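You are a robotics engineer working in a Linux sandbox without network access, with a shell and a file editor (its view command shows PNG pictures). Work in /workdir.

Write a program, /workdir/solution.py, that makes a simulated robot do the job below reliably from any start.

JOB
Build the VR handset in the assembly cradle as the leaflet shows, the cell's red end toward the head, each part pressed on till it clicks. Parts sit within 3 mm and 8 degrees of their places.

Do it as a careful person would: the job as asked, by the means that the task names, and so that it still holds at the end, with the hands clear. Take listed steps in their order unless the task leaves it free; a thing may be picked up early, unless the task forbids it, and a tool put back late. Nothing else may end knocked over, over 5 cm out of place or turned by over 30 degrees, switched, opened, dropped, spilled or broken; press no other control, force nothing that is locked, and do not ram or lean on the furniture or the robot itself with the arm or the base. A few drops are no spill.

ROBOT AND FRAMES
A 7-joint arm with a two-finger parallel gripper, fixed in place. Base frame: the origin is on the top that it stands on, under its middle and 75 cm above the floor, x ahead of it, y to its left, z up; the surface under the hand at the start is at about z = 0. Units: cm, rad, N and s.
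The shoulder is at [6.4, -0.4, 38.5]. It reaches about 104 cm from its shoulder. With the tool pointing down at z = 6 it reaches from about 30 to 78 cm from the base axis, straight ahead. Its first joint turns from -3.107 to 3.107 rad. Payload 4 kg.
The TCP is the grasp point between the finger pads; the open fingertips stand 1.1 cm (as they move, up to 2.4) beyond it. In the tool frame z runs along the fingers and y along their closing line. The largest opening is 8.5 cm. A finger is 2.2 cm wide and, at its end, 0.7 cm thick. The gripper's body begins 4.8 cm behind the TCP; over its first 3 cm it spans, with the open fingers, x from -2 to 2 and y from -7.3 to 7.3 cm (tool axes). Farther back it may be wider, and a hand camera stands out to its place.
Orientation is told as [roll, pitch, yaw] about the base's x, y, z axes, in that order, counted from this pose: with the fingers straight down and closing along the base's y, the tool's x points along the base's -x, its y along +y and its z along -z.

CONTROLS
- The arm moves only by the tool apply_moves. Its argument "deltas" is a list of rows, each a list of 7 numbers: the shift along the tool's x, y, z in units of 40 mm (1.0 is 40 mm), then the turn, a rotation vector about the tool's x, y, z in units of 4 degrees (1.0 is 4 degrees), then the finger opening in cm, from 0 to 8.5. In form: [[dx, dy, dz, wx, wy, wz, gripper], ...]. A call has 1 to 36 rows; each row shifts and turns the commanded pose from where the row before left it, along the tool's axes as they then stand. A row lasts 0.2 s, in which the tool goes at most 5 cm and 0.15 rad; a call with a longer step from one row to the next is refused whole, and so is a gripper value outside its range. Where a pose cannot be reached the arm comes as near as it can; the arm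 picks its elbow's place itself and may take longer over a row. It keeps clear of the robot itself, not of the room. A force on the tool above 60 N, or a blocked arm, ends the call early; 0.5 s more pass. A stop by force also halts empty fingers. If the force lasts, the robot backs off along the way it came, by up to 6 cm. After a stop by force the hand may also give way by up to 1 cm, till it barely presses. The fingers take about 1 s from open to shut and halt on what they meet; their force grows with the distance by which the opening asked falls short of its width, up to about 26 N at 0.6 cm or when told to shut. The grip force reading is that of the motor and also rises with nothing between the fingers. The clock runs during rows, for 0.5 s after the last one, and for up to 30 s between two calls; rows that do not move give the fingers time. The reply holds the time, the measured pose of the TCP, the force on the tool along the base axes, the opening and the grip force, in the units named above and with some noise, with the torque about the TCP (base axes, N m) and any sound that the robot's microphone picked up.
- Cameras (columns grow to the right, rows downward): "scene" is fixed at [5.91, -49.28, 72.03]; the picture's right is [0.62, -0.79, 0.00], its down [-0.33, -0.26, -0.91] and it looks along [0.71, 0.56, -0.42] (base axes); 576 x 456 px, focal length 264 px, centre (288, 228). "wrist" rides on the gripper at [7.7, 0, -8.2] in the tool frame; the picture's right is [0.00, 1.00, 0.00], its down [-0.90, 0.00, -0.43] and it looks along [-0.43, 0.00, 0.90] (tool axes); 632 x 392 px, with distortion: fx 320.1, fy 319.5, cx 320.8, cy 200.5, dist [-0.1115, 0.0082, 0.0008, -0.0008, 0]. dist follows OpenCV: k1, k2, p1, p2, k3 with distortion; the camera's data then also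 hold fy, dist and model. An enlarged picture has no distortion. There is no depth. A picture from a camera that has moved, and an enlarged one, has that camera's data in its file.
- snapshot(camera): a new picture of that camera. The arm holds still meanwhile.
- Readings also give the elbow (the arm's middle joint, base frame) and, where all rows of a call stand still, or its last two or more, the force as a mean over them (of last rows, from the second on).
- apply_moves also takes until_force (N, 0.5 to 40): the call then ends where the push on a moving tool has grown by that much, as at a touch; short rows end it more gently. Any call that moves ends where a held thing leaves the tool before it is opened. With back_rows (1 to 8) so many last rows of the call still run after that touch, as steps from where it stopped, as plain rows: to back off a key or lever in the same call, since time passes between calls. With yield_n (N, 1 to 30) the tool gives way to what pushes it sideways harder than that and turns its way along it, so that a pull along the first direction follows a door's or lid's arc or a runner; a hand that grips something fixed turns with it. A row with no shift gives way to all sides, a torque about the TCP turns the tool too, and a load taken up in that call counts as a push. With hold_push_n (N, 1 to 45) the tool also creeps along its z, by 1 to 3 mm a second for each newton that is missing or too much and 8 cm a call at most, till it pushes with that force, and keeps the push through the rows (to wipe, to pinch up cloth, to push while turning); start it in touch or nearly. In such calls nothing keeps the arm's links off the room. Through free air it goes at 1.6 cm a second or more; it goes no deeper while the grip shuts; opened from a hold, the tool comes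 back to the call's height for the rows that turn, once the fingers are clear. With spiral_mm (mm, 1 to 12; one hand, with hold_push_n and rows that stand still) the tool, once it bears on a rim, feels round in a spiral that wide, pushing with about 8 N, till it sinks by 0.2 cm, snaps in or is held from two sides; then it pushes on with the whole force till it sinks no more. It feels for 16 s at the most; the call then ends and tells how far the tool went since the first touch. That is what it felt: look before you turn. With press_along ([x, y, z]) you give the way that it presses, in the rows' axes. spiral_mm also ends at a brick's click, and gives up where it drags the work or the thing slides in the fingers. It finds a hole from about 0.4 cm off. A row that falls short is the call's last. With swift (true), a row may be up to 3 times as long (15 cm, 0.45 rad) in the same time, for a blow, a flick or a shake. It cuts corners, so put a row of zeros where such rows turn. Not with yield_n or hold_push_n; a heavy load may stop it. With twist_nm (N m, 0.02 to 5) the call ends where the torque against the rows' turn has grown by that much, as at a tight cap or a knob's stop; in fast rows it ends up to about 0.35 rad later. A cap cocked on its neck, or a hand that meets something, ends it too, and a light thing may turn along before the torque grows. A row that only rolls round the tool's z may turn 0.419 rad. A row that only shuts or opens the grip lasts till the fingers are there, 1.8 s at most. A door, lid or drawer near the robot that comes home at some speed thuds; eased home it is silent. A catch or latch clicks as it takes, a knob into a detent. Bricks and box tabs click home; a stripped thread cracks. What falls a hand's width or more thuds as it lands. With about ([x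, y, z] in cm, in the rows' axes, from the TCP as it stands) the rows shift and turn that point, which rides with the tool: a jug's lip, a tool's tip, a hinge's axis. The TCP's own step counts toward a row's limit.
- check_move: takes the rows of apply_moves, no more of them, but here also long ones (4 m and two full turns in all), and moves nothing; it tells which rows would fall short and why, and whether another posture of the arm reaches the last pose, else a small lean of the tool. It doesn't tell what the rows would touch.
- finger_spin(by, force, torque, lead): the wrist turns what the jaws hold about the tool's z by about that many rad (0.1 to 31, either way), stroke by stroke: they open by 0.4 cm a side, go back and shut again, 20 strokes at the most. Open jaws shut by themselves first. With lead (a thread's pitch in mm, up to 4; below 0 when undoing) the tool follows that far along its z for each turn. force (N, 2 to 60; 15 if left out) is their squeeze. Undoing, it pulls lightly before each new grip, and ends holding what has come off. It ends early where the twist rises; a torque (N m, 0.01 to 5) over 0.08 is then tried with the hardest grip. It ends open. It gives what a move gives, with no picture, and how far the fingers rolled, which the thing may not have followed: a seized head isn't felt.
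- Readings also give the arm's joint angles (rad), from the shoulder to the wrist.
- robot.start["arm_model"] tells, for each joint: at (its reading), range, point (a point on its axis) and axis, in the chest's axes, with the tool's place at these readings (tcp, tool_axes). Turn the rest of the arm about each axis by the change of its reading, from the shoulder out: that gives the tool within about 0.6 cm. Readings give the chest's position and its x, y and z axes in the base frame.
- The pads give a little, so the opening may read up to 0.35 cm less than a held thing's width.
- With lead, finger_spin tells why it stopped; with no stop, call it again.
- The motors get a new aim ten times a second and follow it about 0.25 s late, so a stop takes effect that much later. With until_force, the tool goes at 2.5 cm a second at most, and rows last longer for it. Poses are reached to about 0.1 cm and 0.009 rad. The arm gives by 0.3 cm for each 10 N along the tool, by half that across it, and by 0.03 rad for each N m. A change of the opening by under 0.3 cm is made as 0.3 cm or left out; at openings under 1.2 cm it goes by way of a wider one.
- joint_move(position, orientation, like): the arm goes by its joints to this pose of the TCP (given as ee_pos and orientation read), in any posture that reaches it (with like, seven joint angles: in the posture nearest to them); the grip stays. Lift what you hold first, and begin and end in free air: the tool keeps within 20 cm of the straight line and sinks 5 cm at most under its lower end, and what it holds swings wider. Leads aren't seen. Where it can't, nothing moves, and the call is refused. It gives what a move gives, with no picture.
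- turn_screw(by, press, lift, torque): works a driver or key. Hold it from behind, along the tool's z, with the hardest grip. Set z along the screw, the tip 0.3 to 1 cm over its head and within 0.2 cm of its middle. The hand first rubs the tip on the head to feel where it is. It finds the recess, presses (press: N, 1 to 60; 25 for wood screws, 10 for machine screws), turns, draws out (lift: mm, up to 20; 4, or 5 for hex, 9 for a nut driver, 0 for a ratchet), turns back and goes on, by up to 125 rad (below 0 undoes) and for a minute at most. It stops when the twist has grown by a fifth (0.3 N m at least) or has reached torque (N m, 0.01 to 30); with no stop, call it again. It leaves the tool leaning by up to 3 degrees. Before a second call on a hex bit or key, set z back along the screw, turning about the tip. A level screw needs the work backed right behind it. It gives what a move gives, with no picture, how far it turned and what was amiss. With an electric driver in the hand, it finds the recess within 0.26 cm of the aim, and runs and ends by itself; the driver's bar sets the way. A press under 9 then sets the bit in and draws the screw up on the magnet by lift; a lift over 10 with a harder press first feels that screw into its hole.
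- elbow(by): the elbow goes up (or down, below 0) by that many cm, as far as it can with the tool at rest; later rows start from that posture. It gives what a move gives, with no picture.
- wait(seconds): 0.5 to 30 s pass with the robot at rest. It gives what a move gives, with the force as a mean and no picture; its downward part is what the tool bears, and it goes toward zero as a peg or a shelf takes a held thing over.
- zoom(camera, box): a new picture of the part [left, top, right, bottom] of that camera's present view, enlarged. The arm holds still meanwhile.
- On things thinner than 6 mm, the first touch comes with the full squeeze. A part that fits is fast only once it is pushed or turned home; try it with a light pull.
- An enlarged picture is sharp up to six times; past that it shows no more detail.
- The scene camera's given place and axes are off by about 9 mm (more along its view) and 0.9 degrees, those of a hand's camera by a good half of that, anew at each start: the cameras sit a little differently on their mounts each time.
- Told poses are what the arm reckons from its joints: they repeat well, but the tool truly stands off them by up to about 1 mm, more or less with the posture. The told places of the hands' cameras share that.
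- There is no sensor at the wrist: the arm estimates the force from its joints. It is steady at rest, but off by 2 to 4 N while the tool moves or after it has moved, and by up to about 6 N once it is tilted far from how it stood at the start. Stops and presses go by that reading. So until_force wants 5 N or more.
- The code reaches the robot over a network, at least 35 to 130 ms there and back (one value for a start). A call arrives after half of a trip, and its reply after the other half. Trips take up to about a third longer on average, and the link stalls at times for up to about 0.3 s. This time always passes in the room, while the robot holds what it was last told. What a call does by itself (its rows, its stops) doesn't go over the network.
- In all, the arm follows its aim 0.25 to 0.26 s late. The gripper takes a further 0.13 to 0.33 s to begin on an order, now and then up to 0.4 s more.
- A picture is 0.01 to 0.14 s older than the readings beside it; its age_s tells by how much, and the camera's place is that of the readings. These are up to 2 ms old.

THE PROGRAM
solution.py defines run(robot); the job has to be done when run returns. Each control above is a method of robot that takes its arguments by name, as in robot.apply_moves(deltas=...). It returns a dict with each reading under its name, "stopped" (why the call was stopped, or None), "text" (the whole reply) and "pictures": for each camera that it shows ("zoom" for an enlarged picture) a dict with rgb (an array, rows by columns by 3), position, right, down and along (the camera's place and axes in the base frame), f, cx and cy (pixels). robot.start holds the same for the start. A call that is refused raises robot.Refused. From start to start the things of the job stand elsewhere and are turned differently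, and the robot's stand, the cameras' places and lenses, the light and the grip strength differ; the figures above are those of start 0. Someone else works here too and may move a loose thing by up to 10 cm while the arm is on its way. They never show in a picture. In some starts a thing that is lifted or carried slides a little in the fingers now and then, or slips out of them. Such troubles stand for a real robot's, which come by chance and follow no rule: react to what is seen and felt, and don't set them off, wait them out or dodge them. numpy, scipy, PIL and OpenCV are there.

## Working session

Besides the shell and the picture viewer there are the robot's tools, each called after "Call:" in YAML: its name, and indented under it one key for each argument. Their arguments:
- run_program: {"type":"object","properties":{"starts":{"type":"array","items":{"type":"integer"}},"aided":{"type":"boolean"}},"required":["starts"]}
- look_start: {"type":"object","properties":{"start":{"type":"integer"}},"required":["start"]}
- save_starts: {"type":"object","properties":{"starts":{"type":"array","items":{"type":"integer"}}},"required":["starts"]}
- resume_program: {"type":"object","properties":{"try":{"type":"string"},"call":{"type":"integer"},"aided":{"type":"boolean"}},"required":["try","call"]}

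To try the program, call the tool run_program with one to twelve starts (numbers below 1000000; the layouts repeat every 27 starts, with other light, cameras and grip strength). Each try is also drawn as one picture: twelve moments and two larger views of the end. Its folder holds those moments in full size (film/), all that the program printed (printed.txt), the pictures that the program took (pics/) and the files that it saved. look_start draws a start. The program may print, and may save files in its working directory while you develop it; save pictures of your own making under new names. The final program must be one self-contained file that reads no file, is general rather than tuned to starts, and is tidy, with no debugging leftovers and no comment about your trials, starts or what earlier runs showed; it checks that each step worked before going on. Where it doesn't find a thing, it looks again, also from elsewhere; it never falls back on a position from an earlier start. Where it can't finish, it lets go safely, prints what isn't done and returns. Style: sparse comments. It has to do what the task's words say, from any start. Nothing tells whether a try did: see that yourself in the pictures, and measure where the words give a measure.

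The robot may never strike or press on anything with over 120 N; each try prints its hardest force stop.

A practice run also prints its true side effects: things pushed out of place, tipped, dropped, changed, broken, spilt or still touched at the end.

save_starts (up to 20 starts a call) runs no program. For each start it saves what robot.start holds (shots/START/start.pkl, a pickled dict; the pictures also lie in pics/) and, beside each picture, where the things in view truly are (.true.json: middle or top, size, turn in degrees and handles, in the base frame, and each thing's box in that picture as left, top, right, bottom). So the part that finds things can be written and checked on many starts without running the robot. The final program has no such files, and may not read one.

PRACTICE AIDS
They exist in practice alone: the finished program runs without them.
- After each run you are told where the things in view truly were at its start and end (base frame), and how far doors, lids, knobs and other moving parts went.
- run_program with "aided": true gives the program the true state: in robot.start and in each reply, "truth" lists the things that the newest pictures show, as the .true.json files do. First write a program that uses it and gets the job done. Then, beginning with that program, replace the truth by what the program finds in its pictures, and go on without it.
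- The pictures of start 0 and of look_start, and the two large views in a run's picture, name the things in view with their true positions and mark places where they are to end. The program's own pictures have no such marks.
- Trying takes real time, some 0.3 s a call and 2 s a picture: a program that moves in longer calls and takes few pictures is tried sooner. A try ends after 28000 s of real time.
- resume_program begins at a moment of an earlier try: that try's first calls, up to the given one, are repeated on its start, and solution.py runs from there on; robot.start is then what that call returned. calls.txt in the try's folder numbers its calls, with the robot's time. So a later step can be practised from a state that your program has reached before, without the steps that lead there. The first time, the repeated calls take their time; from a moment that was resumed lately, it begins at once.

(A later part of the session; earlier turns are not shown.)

View /workdir/view/scene0.png

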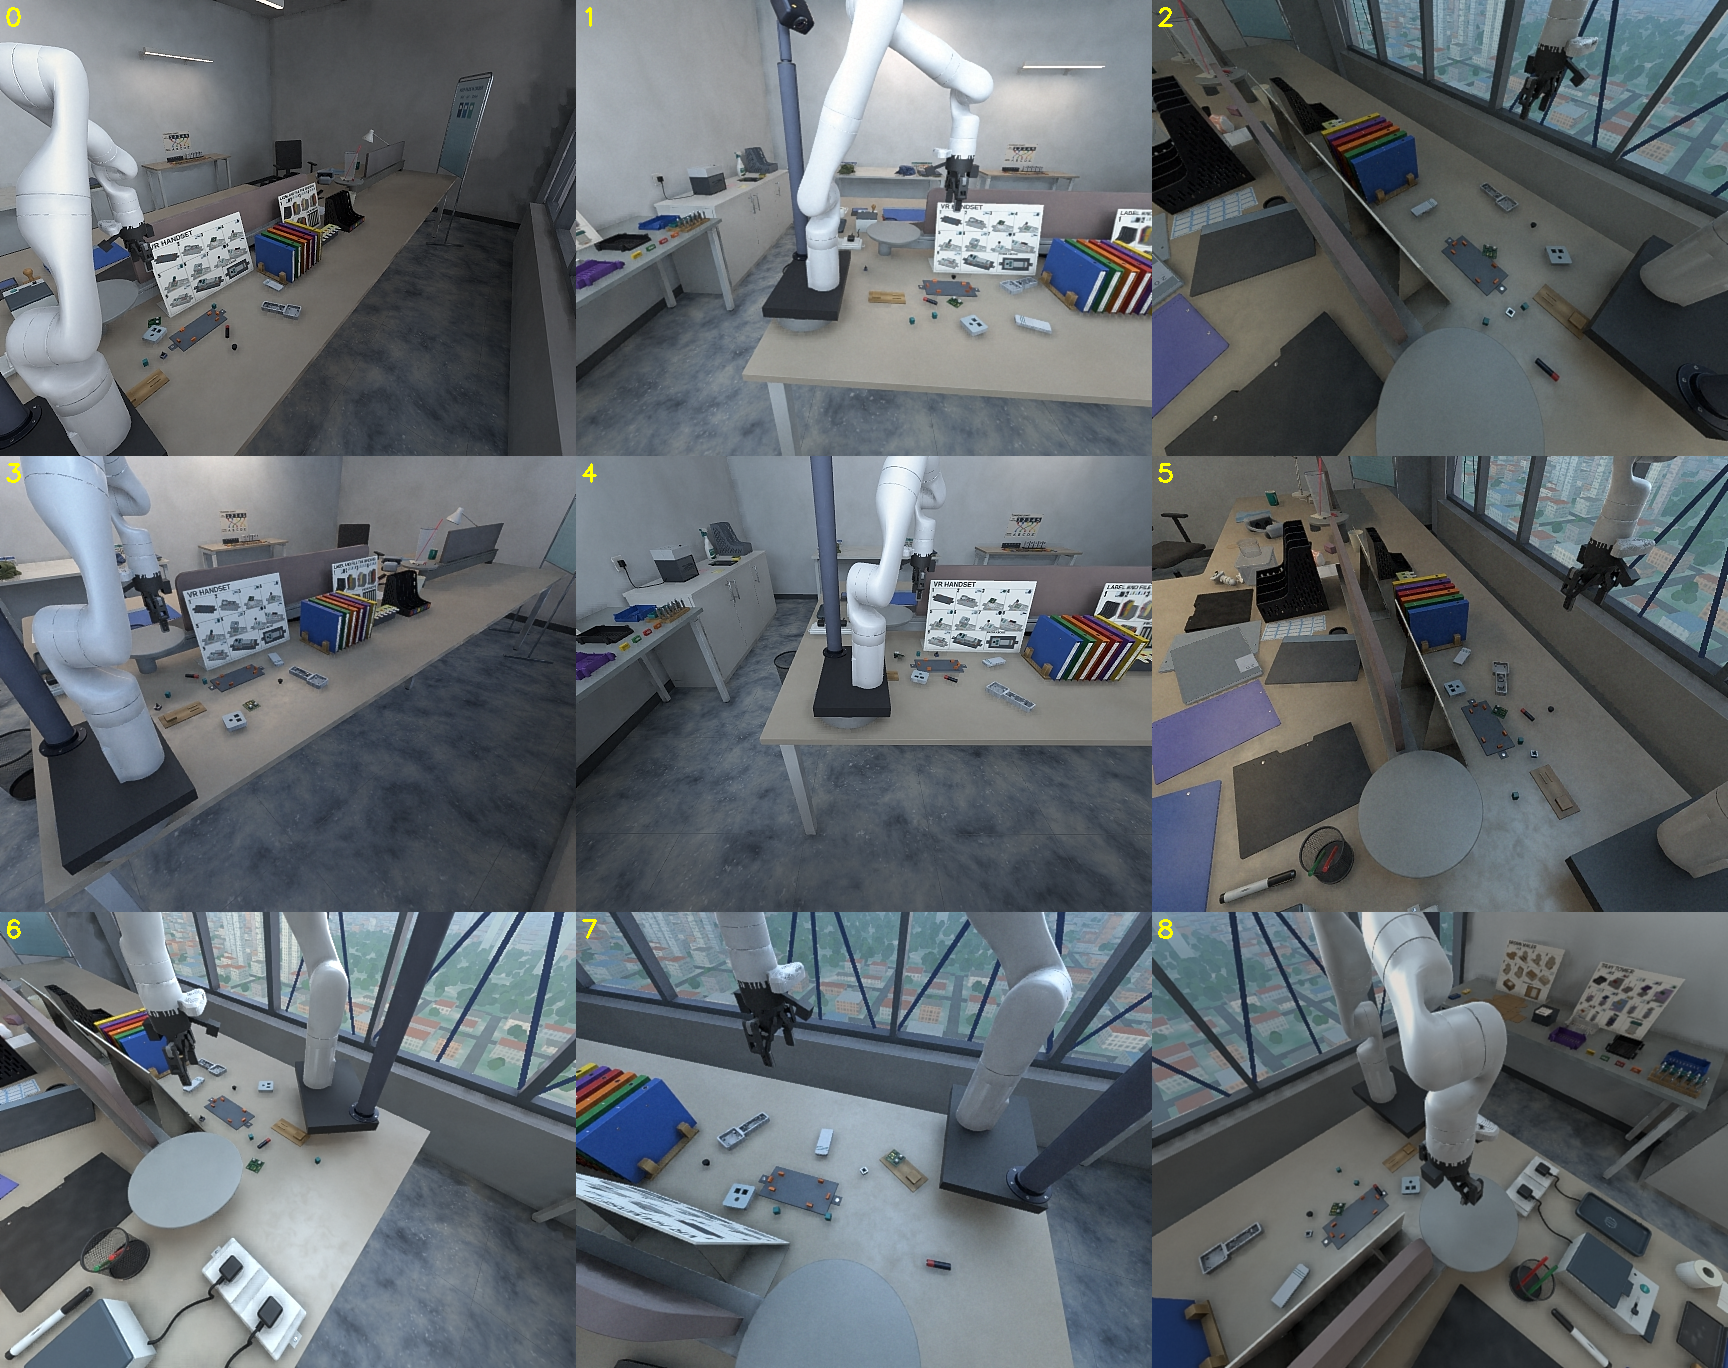

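View /workdir/view/wrist0.png

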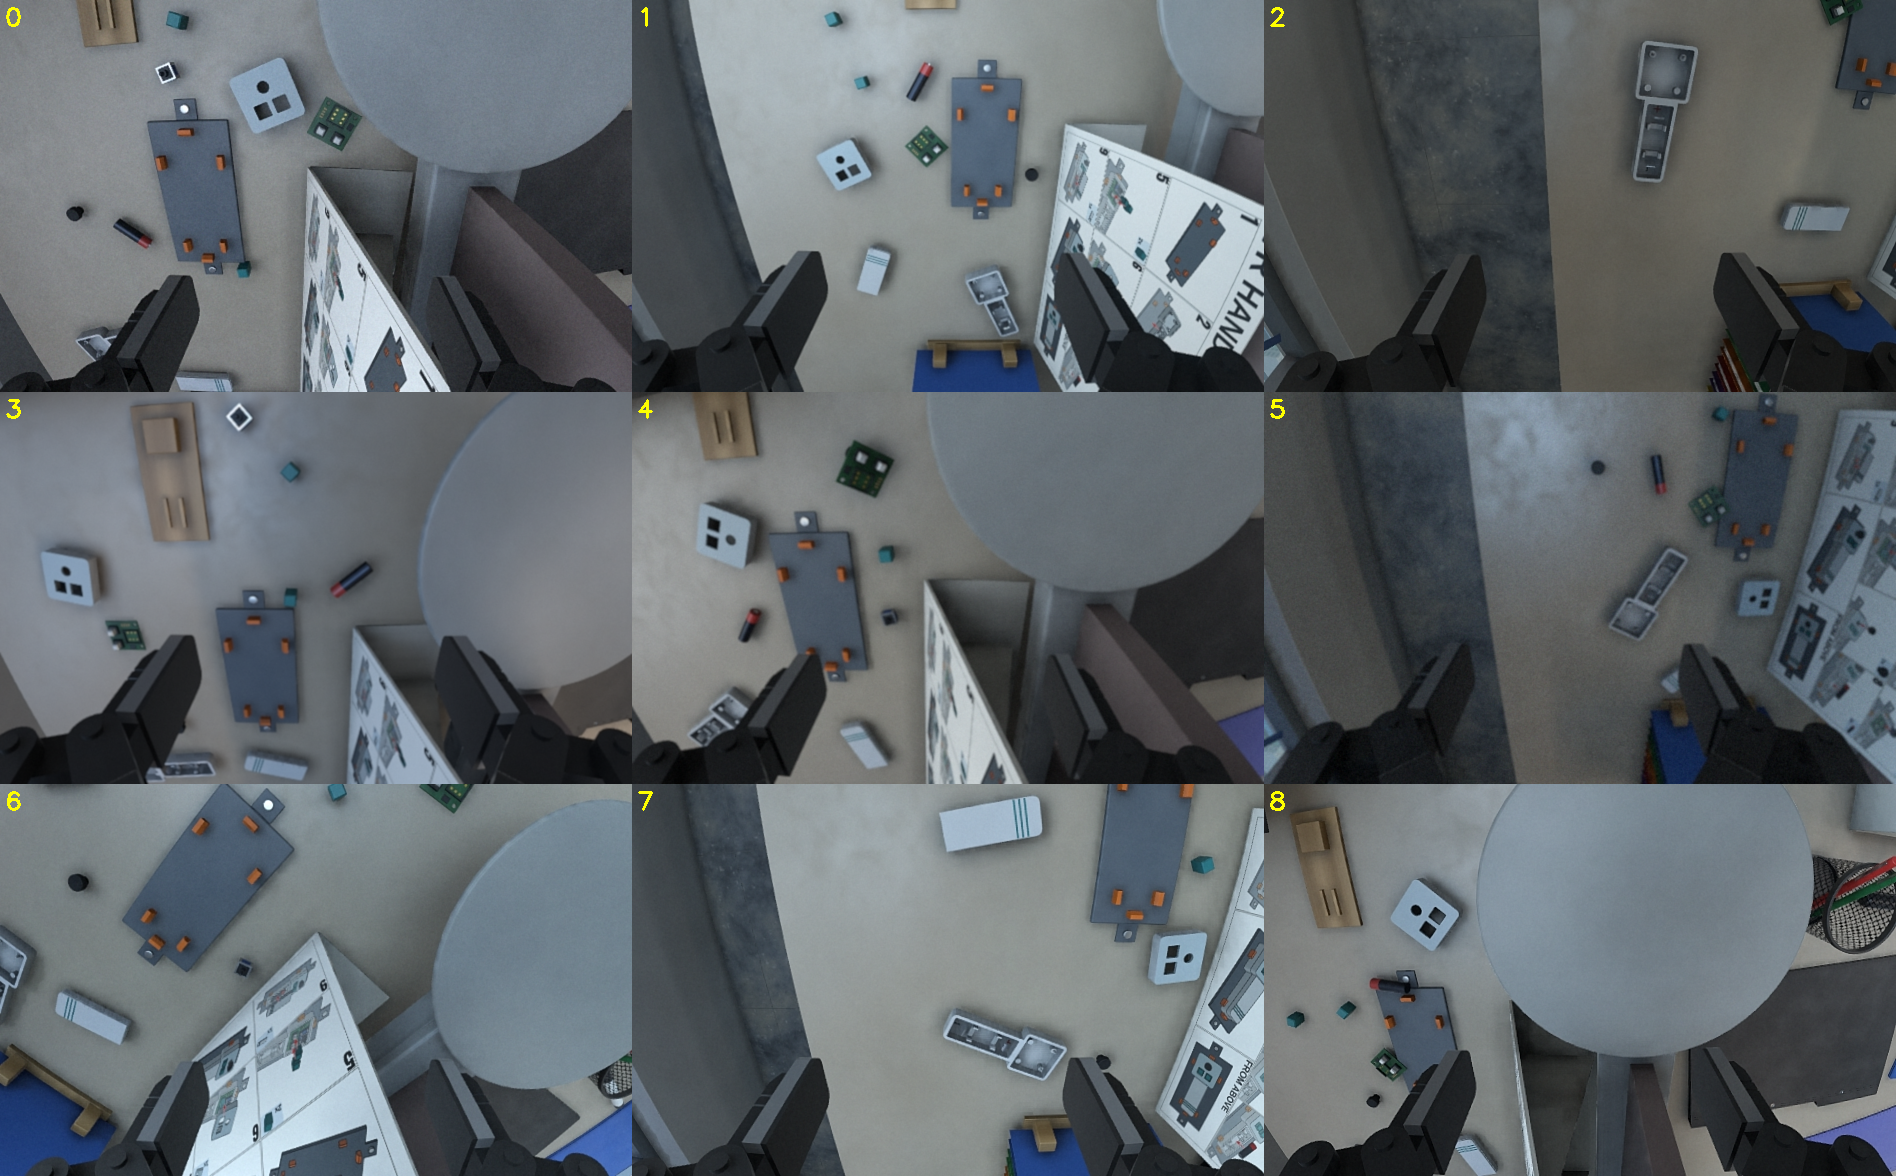

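View /workdir/view/scene1.png

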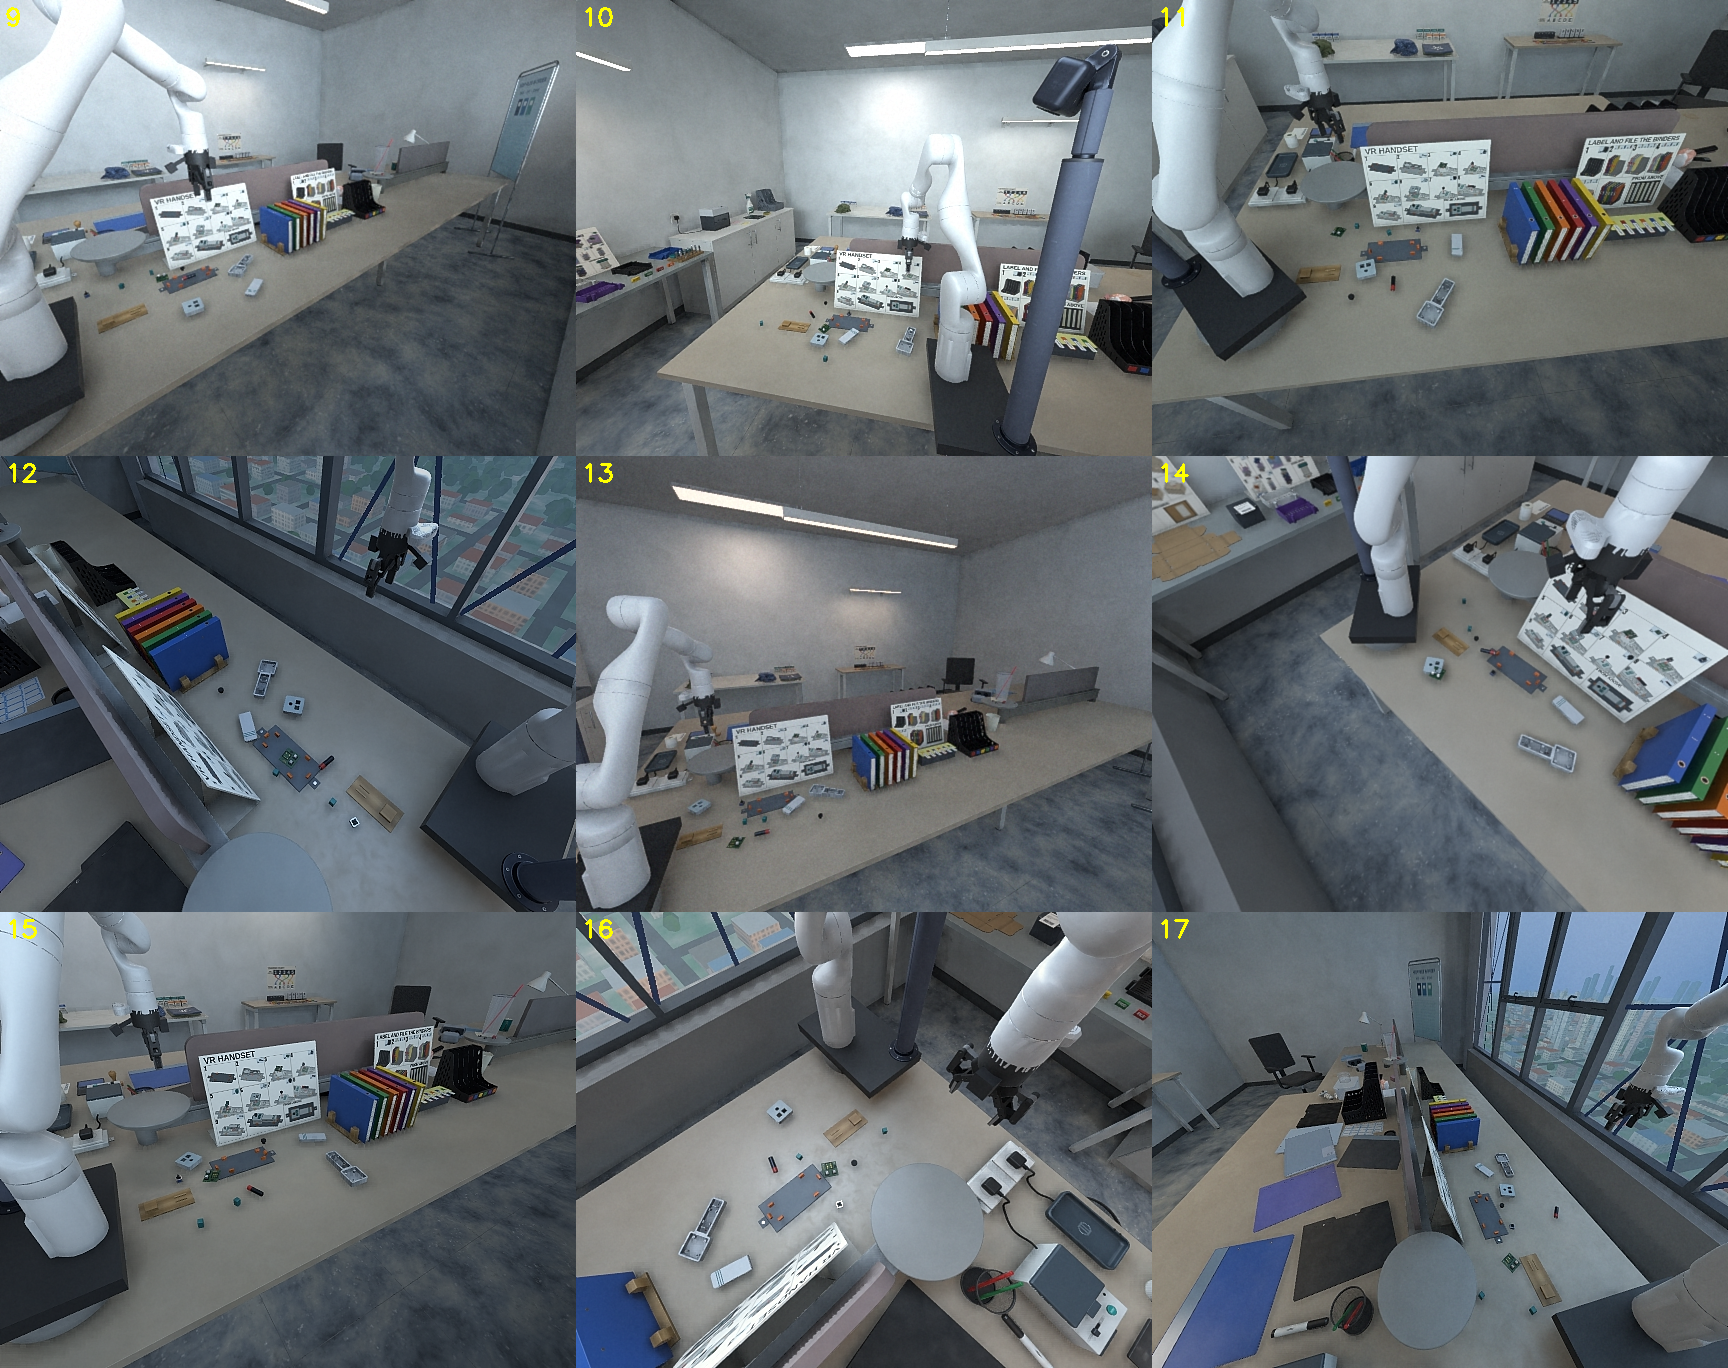

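View /workdir/view/wrist1.png

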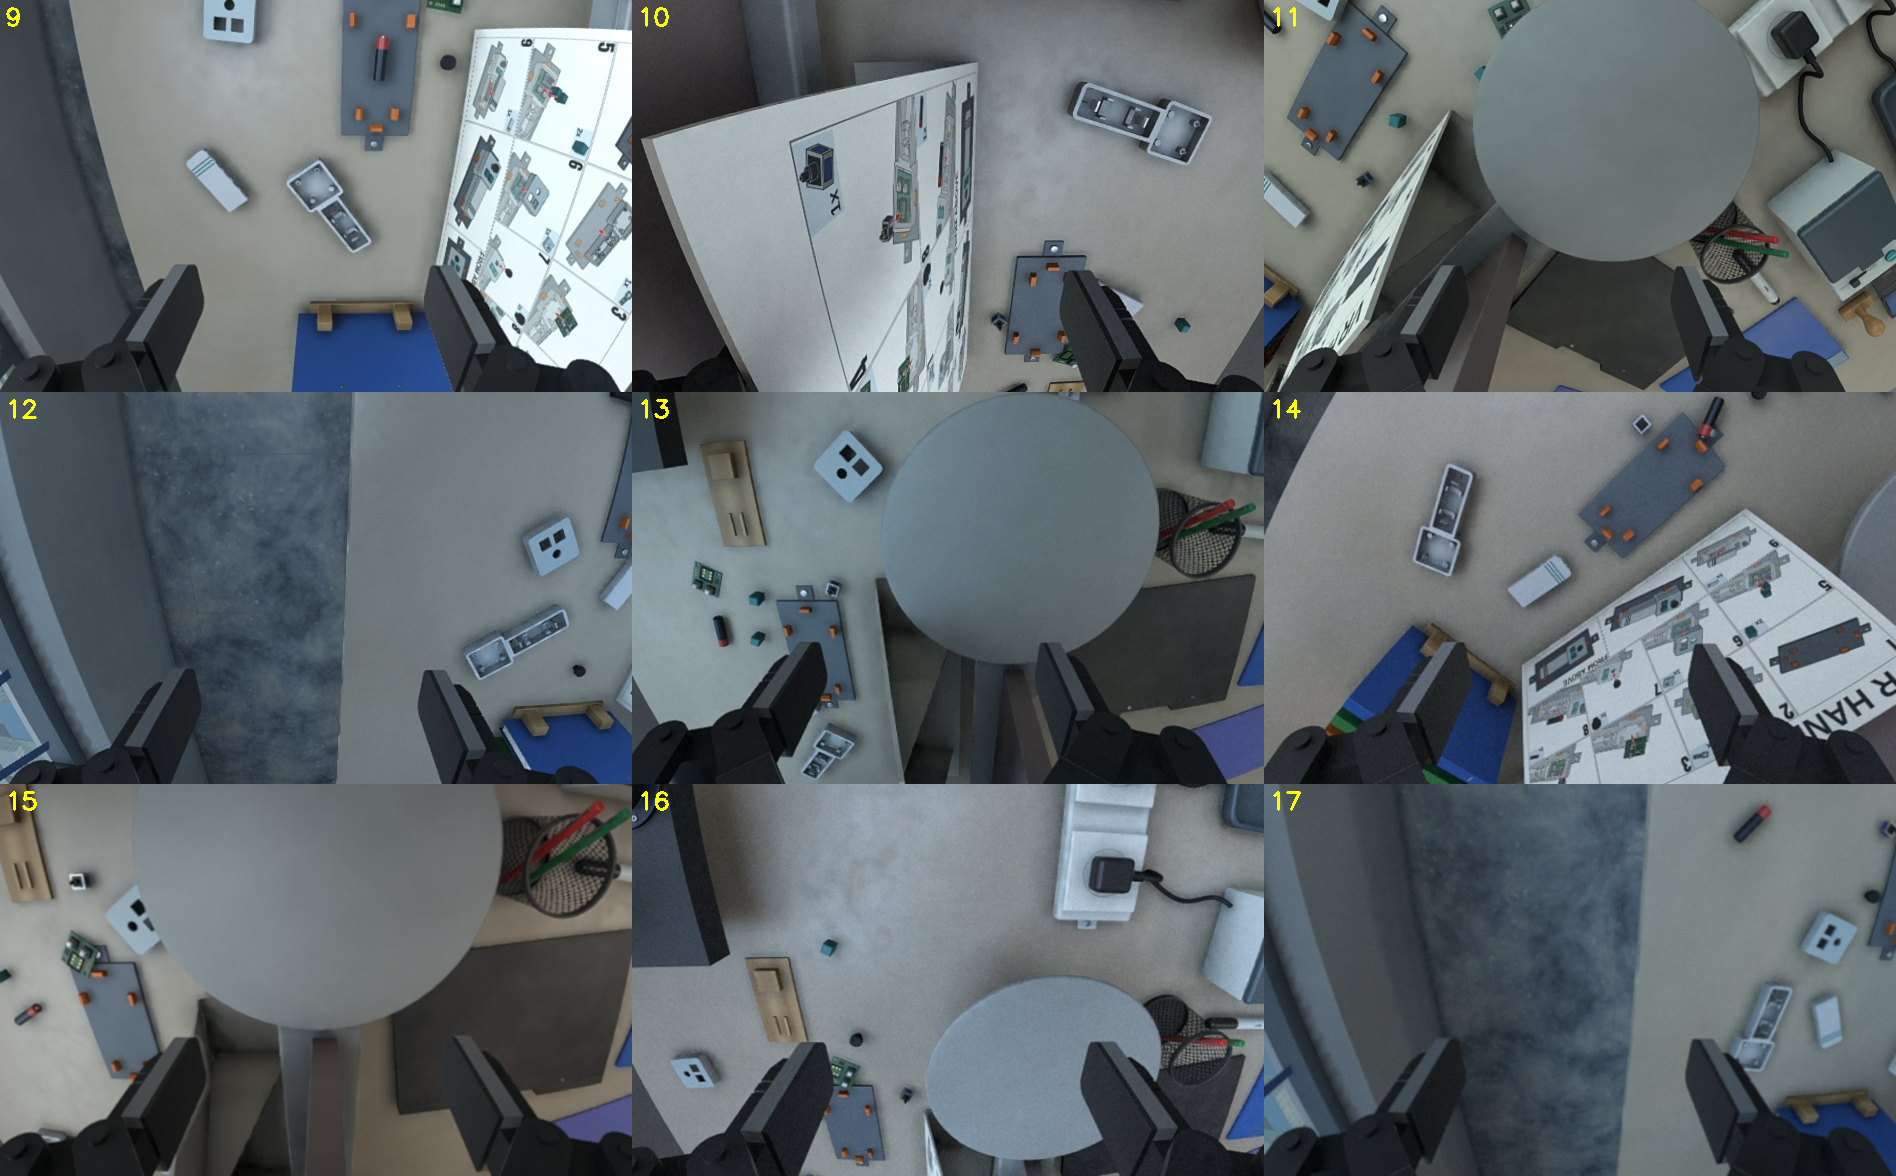

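View /workdir/view/wrist2.png

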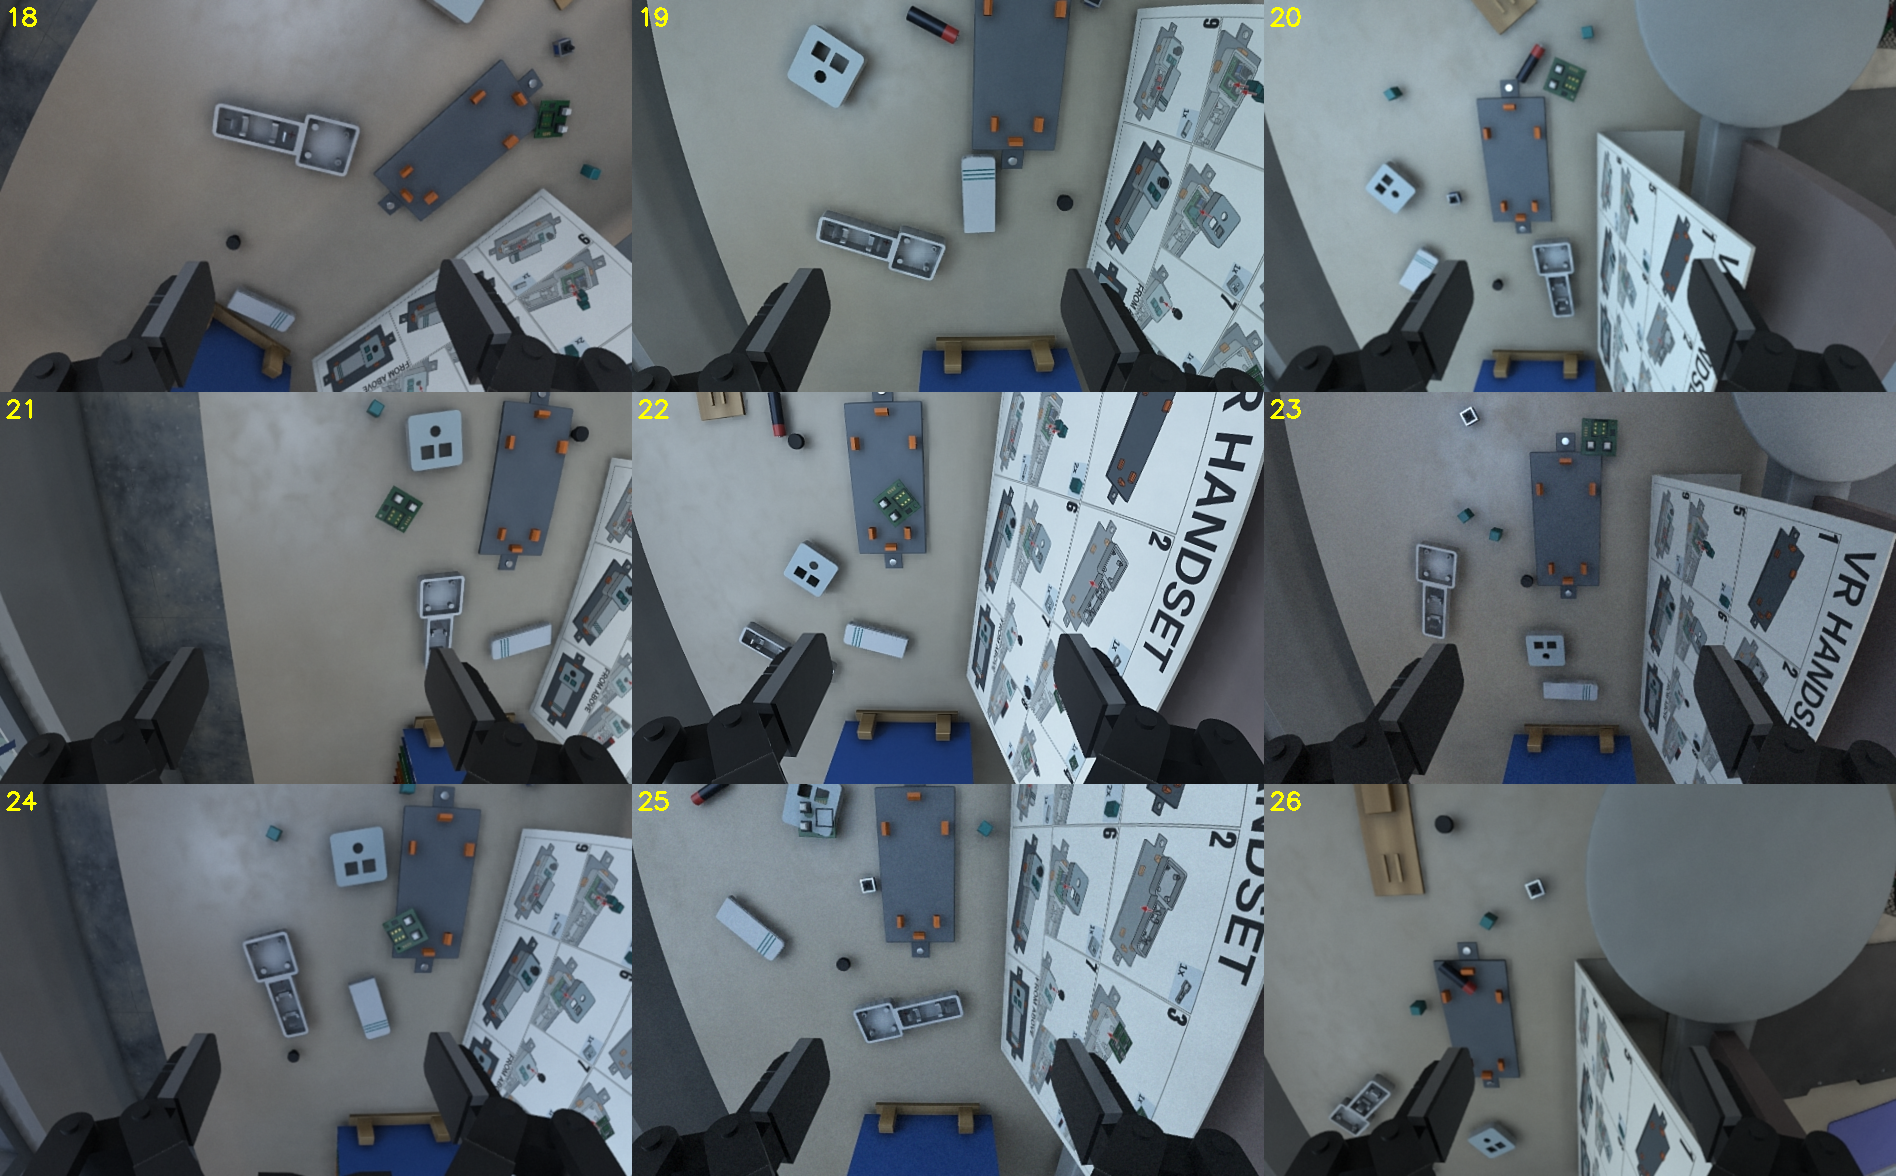

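```bash
cd /workdir; mkdir -p dev; cat > dev/base.py <<'EOF'
import math, pickle
import numpy as np, cv2
from scipy.spatial.transform import Rotation as Rot
DOWN = np.diag([-1.0, 1.0, -1.0])
def tool_rot(yaw, pitch=0.0, roll=0.0):
    return Rot.from_euler('xyz', [roll, pitch, yaw]).as_matrix() @ DOWN
class Arm:
    def __init__(s, robot):
        s.robot = robot; s.take(robot.start); s.grip = 8.5
    def take(s, r):
        s.r = r; s.p = np.array(r['ee_pos'], float)
        s.R = Rot.from_euler('xyz', r['orientation']).as_matrix() @ DOWN
        return r
    def rows(s, way, step=4.0, turn=0.14):
        p, R, out = s.p, s.R, []
        for q, Q in way:
            q = np.array(q, float)
            w = Rot.from_matrix(R.T @ Q).as_rotvec()
            n = max(1, math.ceil(np.linalg.norm(q - p) / step), math.ceil(np.linalg.norm(w) / turn))
            d = (q - p) / n
            for i in range(n):
                out.append([*(R.T @ d / 4), *(np.degrees(w / n) / 4), s.grip])
                R = R @ Rot.from_rotvec(w / n).as_matrix()
            p = q
        return [[float(v) for v in r] for r in out]
    def go(s, q, Q=None, step=4.0, **kw):
        rows = s.rows([(q, s.R if Q is None else Q)], step)
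        for i in range(0, len(rows), 36):
            r = s.take(s.robot.apply_moves(deltas=rows[i:i + 36], **kw))
            if r['stopped']: print('STOP', r['stopped']); break
        return r
EOF
cat dev/base.py > solution.py; cat >> solution.py <<'EOF'
def run(robot):
    a = Arm(robot)
    print(dir(robot))
    r = robot.zoom(camera='scene', box=[355,195,470,280]); print(r['text']); print({k:(v.shape if k=='rgb' else v) for k,v in r['pictures']['zoom'].items()})
    r = a.go([60,-5,35], tool_rot(math.pi/2)); print(r['text'], r.keys(), r['pictures'].keys())
    r = a.go([67,0,22], tool_rot(math.pi/2, -0.7)); print(r['text'])
    r = robot.snapshot(camera='wrist'); print(r['text'])
    for b in [[140,30,500,300]]:
        r = robot.zoom(camera='wrist', box=b); print(r['text']); print({k:(v.shape if k=='rgb' else v) for k,v in r['pictures']['zoom'].items()})
    for x in [170,320]:
        for y in [50,130,200]:
            r = robot.zoom(camera='wrist', box=[x,y,x+150,y+90])
    print(r['truth'])
EOF
```

```text
(no output)
```

Call:
run_program:
  starts: [1]
  aided: true

```text
start 1: the program ran to its end; ended at 4 s after 11 calls; force stops 0; side effects: none; picture: runs/003_start1/film.png
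truly, at the start (base frame, cm): lower shell middle [78.1, 16.9, 1.0], turned 23.0 degrees; circuit board middle [50.2, 5.6, 0.7], turned 43.0 degrees; square key middle [41.5, -2.3, 1.0], turned 15.0 degrees; square key middle [34.0, -5.1, 1.0], turned 19.0 degrees; face plate middle [52.4, -5.8, 0.9], turned 24.0 degrees; thumb cap middle [53.8, 20.3, 0.8], turned -36.0 degrees; battery cell middle [41.5, 5.0, 0.7], turned -31.0 degrees; battery cover middle [71.0, -3.8, 0.8], turned 160.0 degrees; leaflet middle [67.6, 30.6, 14.2], turned 1.0 degrees; parts rest middle [26.5, 6.5, 0.8], turned 0.0 degrees
truly, at the end (base frame, cm): lower shell middle [78.1, 16.9, 1.0], turned 23.0 degrees; circuit board middle [50.2, 5.6, 0.7], turned 43.0 degrees; stick module middle [18.1, 24.0, 1.2], turned 175.0 degrees; square key middle [41.5, -2.3, 1.0], turned 15.0 degrees; square key middle [34.0, -5.1, 1.0], turned 19.0 degrees; face plate middle [52.4, -5.8, 0.9], turned 24.0 degrees; thumb cap middle [53.8, 20.3, 0.8], turned -36.0 degrees; battery cell middle [41.5, 5.0, 0.7], turned -31.0 degrees; battery cover middle [71.0, -3.8, 0.8], turned 160.0 degrees; leaflet middle [67.6, 30.6, 14.2], turned 1.0 degrees; parts rest middle [26.5, 6.5, 0.8], turned 0.0 degrees
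per_width', 'gripper_force', 'joint angles', 'elbow', 'out of reach, approached as far as the arm can', "joints allow a turn about the tool's z of", 'chest position', 'chest axes', 'truth', 'pictures']) dict_keys([])
time: 3.3
ee_pos: [53.94, 0.8, 34.72]
orientation: [0.005, -0.009, 0.923]
wrist_force: [0.3, 0.0, 1.1]
torque: [0.03, 0.16, -0.04]
gripper_width: 8.51
gripper_force: 0.1
joint angles: [-0.567, 1.292, -2.035, 1.442, 1.318, 2.042, 3.06]
elbow: [39.2, -22.89, 50.59]
out of reach, approached as far as the arm can: row 1 (row 1: joint 6, 7 at its end (1 is at the shoulder); short by 2.4 cm and 0.122 rad)
joints allow a turn about the tool's z of: [6.283, 0.0]
chest position: [0.02, -0.0, 38.47]
chest axes: [[1.0, 0.0, 0.0], [0.0, 1.0, 0.0], [0.0, 0.0, 1.0]]
taken
1.34 times; it has an f, cx and cy of its own
{'position': array([49.28, -5.35, 42.83]), 'right': array([-0.7973,  0.6036,  0.0044]), 'down': array([0.5446, 0.7162, 0.4365]), 'along': array([ 0.2603,  0.3504, -0.8997]), 'f': 430.0, 'cx': 316.5, 'cy': 248.5, 'age_s': 0.022, 'rgb': (389, 632, 3)}
[{'name': 'lower shell', 'centre': [78.1, 16.9, 1.0], 'size': [15.1, 5.8, 2.0], 'yaw': 23.0, 'tilt': 0, 'foot_top_z': [0.0, 2.1]}, {'name': 'circuit board', 'centre': [50.2, 5.6, 0.7], 'size': [4.3, 4.3, 1.3], 'yaw': 43.0, 'tilt': 0, 'foot_top_z': [0.0, 1.3]}, {'name': 'stick module', 'centre': [18.1, 24.0, 1.2], 'size': [1.6, 1.6, 2.4], 'yaw': 175.0, 'tilt': 0, 'foot_top_z': [0.0, 2.5]}, {'name': 'square key', 'centre': [41.5, -2.3, 1.0], 'size': [1.3, 1.3, 1.9], 'yaw': 15.0, 'tilt': 0, 'foot_top_z': [0.0, 1.9]}, {'name': 'square key', 'centre': [34.0, -5.1, 1.0], 'size': [1.3, 1.3, 1.9], 'yaw': 19.0, 'tilt': 0, 'foot_top_z': [0.0, 1.9]}, {'name': 'face plate', 'centre': [52.4, -5.8, 0.9], 'size': [5.8, 5.8, 1.8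], 'yaw': 24.0, 'tilt': 0, 'foot_top_z': [0.0, 1.8]}, {'name': 'thumb cap', 'centre': [53.8, 20.3, 0.8], 'size': [1.8, 1.8, 1.5], 'yaw': -36.0, 'tilt': 0, 'foot_top_z': [0.0, 1.5]}, {'name': 'battery cell', 'centre': [41.5, 5.0, 0.7], 'size': [5.0, 1.4, 1.4], 'yaw': -31.0, 'tilt': 0, 'foot_top_z': [0.0, 1.4]}, {'name': 'battery cover', 'centre': [71.0, -3.8, 0.8], 'size': [9.2, 3.6, 1.5], 'yaw': 160.0, 'tilt': 0, 'foot_top_z': [0.0, 1.5]}, {'name': 'leaflet', 'centre': [67.6, 30.6, 14.2], 'size': [42.0, 11.8, 28.5], 'yaw': 1.0, 'tilt': 0, 'foot_top_z': [0.0, 28.5]}, {'name': 'parts rest', 'centre': [26.5, 6.5, 0.8], 'size': [13.0, 6.0, 1.5], 'yaw': 0.0, 'tilt': 0, 'foot_top_z': [0.0, 1.5]}]
```

```bash
cd /workdir; ls -R runs/003_start1; cat runs/003_start1/calls.txt | cut -c1-300; head -22 runs/003_start1/printed.txt | cut -c1-600
```

```text
runs/003_start1:
calls.txt
film
film.png
pics
printed.txt
solution.py

runs/003_start1/film:
00_0s.png
01_0s.png
02_0s.png
03_0s.png
04_0s.png
05_0s.png
06_4s.png
07_4s.png
08_4s.png
09_4s.png
10_4s.png
11_4s.png

runs/003_start1/pics:
000_scene.json
000_scene.png
000_wrist.json
000_wrist.png
001_zoom.json
001_zoom.png
004_wrist.json
004_wrist.png
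005_zoom.json
005_zoom.png
006_zoom.json
006_zoom.png
007_zoom.json
007_zoom.png
008_zoom.json
008_zoom.png
009_zoom.json
009_zoom.png
010_zoom.json
010_zoom.png
011_zoom.json
011_zoom.png
1 0.1 s zoom
2 2.5 s apply_moves
3 3.3 s apply_moves
4 3.4 s snapshot
5 3.5 s zoom
6 3.6 s zoom
7 3.7 s zoom
8 3.8 s zoom
9 3.9 s zoom
10 4.0 s zoom
11 4.1 s zoom
['Refused', '__class__', '__delattr__', '__dict__', '__dir__', '__doc__', '__eq__', '__firstlineno__', '__format__', '__ge__', '__getattr__', '__getattribute__', '__getstate__', '__gt__', '__hash__', '__init__', '__init_subclass__', '__le__', '__lt__', '__module__', '__ne__', '__new__', '__reduce__', '__reduce_ex__', '__repr__', '__setattr__', '__sizeof__', '__static_attributes__', '__str__', '__subclasshook__', '__weakref__', '_answer', '_n', 'start']
5.01 times; it has an f, cx and cy of its own
{'position': array([ 21.92, -63.82,  56.08]), 'right': array([0.9976, 0.0686, 0.    ]), 'down': array([ 0.0266, -0.3869, -0.9217]), 'along': array([-0.0632,  0.9196, -0.3878]), 'f': 1217.0, 'cx': -335.6, 'cy': 180.4, 'age_s': 0.037, 'rgb': (456, 576, 3)}
time: 2.5
ee_pos: [53.92, 0.68, 34.9]
orientation: [0.002, -0.003, 0.924]
wrist_force: [0.0, -0.3, 1.3]
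torque: [0.09, -0.05, -0.04]
gripper_width: 8.51
gripper_force: 0.0
joint angles: [-0.564, 1.288, -2.035, 1.438, 1.319, 2.049, 3.061]
elbow: [39.21, -22.81, 50.81]
out of reach, approached as far as the arm can: row 8 (row 8: joint 6, 7 at its end (1 is at the shoulder); short by 1.6 cm and 0.122 rad)
joints allow a turn about the tool's z of: [6.283, 0.0]
chest position: [0.02, -0.0, 38.47]
chest axes: [[1.0, 0.0, 0.0], [0.0, 1.0, 0.0], [0.0, 0.0, 1.0]] dict_keys(['stopped', 'text', 'time', 'ee_pos', 'orientation', 'wrist_force', 'torque', 'gripper_width', 'gripper_force', 'joint angles', 'elbow', 'out of reach, approached as far as the arm can', "joints allow a turn about the tool's z of", 'chest position', 'chest axes', 'truth', 'pictures']) dict_keys([])
time: 3.3
ee_pos: [53.94, 0.8, 34.72]
orientation: [0.005, -0.009, 0.923]
wrist_force: [0.3, 0.0, 1.1]
torque: [0.03, 0.16, -0.04]
gripper_width: 8.51
```

View /workdir/runs/003_start1/pics/001_zoom.png

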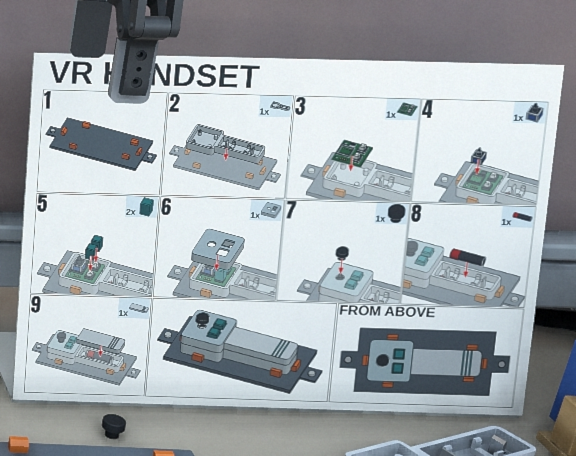

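```bash
cd /workdir; python3 -c "
import pickle
for s in range(27):
    d=pickle.load(open(f'shots/{s}/start.pkl','rb'))
    print(s,d['ee_pos'],d['joint angles'])
"
```

```text
0 [32.51, 32.55, 26.02] [0.771, 0.438, -0.155, 1.817, 0.084, 0.894, 2.176]
1 [45.1, 8.79, 34.8] [-0.332, 0.374, -0.754, 1.707, 0.274, 1.171, 2.644]
2 [53.46, -9.89, 28.32] [0.279, 0.614, 0.787, 1.583, -0.466, 1.14, -2.527]
3 [25.43, 35.8, 23.98] [0.981, 0.447, -0.122, 1.885, 0.073, 0.815, 1.998]
4 [25.59, 38.21, 24.63] [0.983, 0.478, -0.157, 1.805, 0.094, 0.866, 1.957]
5 [54.11, -5.23, 34.66] [0.394, 0.546, 0.827, 1.473, -0.41, 1.302, -2.674]
6 [41.64, 14.17, 25.26] [-0.124, 0.469, -0.684, 1.93, 0.382, 0.873, 2.382]
7 [53.65, 8.85, 26.21] [-0.387, 0.785, -1.011, 1.571, 0.703, 1.183, 2.372]
8 [22.68, 50.09, 26.45] [1.199, 0.642, -0.08, 1.421, 0.054, 1.08, 1.852]
9 [51.83, 16.31, 33.65] [-0.14, 0.611, -0.819, 1.442, 0.452, 1.283, 2.424]
10 [19.82, -41.46, 25.45] [-1.213, 0.471, 0.056, 1.772, -0.033, 0.902, -1.859]
11 [47.12, 14.14, 30.01] [-0.19, 0.525, -0.775, 1.689, 0.405, 1.094, 2.433]
12 [52.55, -13.85, 29.78] [0.182, 0.59, 0.766, 1.555, -0.433, 1.169, -2.473]
13 [19.11, 47.82, 29.97] [1.241, 0.536, -0.096, 1.492, 0.054, 1.115, 1.794]
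14 [47.12, -27.67, 34.84] [-0.367, 0.496, 0.368, 1.414, -0.18, 1.264, -2.395]
15 [29.89, 45.37, 26.38] [1.004, 0.614, -0.133, 1.482, 0.087, 1.051, 1.986]
16 [8.06, 45.21, 30.08] [1.433, 0.447, -0.131, 1.642, 0.066, 1.058, 1.56]
17 [49.21, -23.08, 31.8] [-0.183, 0.525, 0.492, 1.497, -0.258, 1.183, -2.424]
18 [43.04, -20.2, 26.6] [-0.182, 0.443, 0.447, 1.819, -0.234, 0.932, -2.41]
19 [42.04, 16.64, 25.92] [-0.017, 0.466, -0.618, 1.88, 0.34, 0.901, 2.375]
20 [38.92, 37.94, 34.07] [0.888, 0.508, 0.058, 1.396, -0.03, 1.239, 2.311]
21 [54.26, -1.55, 30.46] [0.7, 0.887, 1.456, 1.562, -0.883, 1.487, -2.349]
22 [47.73, 26.0, 32.34] [0.288, 0.541, -0.433, 1.456, 0.234, 1.196, 2.389]
23 [47.24, 25.86, 34.81] [0.29, 0.508, -0.429, 1.426, 0.215, 1.255, 2.403]
24 [52.36, 14.63, 30.15] [-0.157, 0.637, -0.775, 1.506, 0.464, 1.189, 2.447]
25 [43.86, 32.17, 31.98] [0.581, 0.525, -0.192, 1.45, 0.103, 1.175, 2.351]
26 [35.68, 32.03, 26.79] [0.714, 0.459, -0.152, 1.749, 0.084, 0.939, 2.244]
```

```bash
cd /workdir; cat >> dev/base.py <<'EOF'
    def fk(s, q):
        m = s.robot.start['arm_model']
        R, t = np.eye(3), np.zeros(3); pts, axs = [], []
        for a0, p, ax, a in zip(m['at'], m['point'], m['axis'], q):
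            p, ax = np.array(p), np.array(ax) / np.linalg.norm(ax)
            pts.append(R @ p + t); axs.append(R @ ax)
            J = Rot.from_rotvec(ax * (a - a0)).as_matrix()
            t = R @ (p - J @ p) + t; R = R @ J
        c = np.array(s.robot.start['chest position'])
        return R @ np.array(m['tcp']) + t + c, R @ np.array(m['tool_axes']).T, np.array(pts) + c, np.array(axs)
    def ik(s, p, Q):
        az = math.atan2(p[1], p[0] - 6)
        yaw = math.atan2(-Q[1, 0], -Q[0, 0])
        q = np.array([az, 0.7, 0, 1.6, 0, 0.8, (yaw - az) % (2 * math.pi) - math.pi])
        lim = np.array(s.robot.start['arm_model']['range'])
        for i in range(80):
            t, R, pts, axs = s.fk(q)
            e = np.r_[(np.array(p) - t) / 30, Rot.from_matrix(Q @ R.T).as_rotvec()]
            if np.linalg.norm(e) < 1e-4: break
            J = np.vstack([np.cross(axs, t - pts).T / 30, axs.T]) * [1, 1, .2, 1, 1, 1, 1]
            d = J.T @ np.linalg.solve(J @ J.T + 1e-3 * np.eye(6), e) * [1, 1, .2, 1, 1, 1, 1]
            q = np.clip(q + np.clip(d, -.3, .3), lim[:, 0] + .03, lim[:, 1] - .03)
        return q, np.linalg.norm(e)
    def jump(s, p, Q):
        q, e = s.ik(p, Q)
        o = Rot.from_matrix(Q @ DOWN).as_euler('xyz')
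        r = s.take(s.robot.joint_move(position=[float(v) for v in p], orientation=[float(v) for v in o], like=[float(v) for v in q]))
        print('jump', np.round(p, 1), np.round(q, 2), round(e, 4), r['joint angles'], r['time'], r['stopped'])
        return r
CAM = np.array([7.7, 0, -8.2]); ALONG = np.array([-0.4288, 0, 0.9034])
def project(pic, P):
    d = np.atleast_2d(P) - pic['position']
    x, y = d @ pic['right'] / (d @ pic['along']), d @ pic['down'] / (d @ pic['along'])
    if 'dist' in pic:
        k1, k2, p1, p2, k3 = pic['dist']; r2 = x * x + y * y; g = 1 + k1 * r2 + k2 * r2 ** 2
        x, y = x * g + 2 * p1 * x * y + p2 * (r2 + 2 * x * x), y * g + p1 * (r2 + 2 * y * y) + 2 * p2 * x * y
    return np.c_[pic['f'] * x + pic['cx'], pic.get('fy', pic['f']) * y + pic['cy']]
LOG = []
def closeup(a, c, rad, tag=''):
    w = dict(a.robot.start['pictures']['wrist'])
    w.update(position=a.p + a.R @ CAM, right=a.R @ [0, 1, 0], along=a.R @ ALONG, down=a.R @ np.cross(ALONG, [0, 1, 0]))
    u, v = project(w, c)[0]
    h = max(33, 320 * rad / ((np.array(c) - w['position']) @ w['along'])); W = h * 632 / 392
    box = [int(max(0, u - W)), int(max(0, v - h)), int(min(632, u + W)), int(min(392, v + h))]
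    r = a.robot.zoom(camera='wrist', box=box)
    LOG.append(dict(tag=tag, pic=r['pictures']['zoom'], p=a.p, R=a.R, truth=r.get('truth')))
    return r
EOF
cat dev/base.py > solution.py; cat >> solution.py <<'EOF'
def run(robot):
    a = Arm(robot)
    a.jump([50,-5,35], tool_rot(math.pi))
    print(a.r['text'])
    Q = tool_rot(math.pi/2, -0.75)
    a.jump([67,5,22], Q)
    for x in [52.5,62.5,72.5,82.5]:
        for z in [4.5,12.5,20.5]:
            r = closeup(a, [x, 25+z*0.36, z], 4.6, 'leaf')
    print(r.keys())
    a.jump([50,-5,30], tool_rot(math.pi))
    parts = {'shell':([78.1,16.9,1.0],6),'board':([50.2,5.6,0.7],3),'key':([41.5,-2.3,1],1.5),'plate':([52.4,-5.8,0.9],4),'cap':([53.8,20.3,0.8],1.5),'cell':([41.5,5,.7],2.6),'cover':([71,-3.8,.8],4.5)}
    for n,(c,rad) in parts.items():
        for yaw in ([math.pi/2, 2.3] if n in('shell','cap') else [math.pi/2, math.pi, -math.pi/2]):
            Q = tool_rot(yaw)
            p = np.array(c) - Q @ (CAM + ALONG*(20 if n=='shell' else 17))
            a.go(p+[0,0,4],Q); a.go(p,Q)
            closeup(a,c,rad,n)
    pickle.dump(LOG, open('log.pkl','wb'))
EOF
```

```text
(no output)
```

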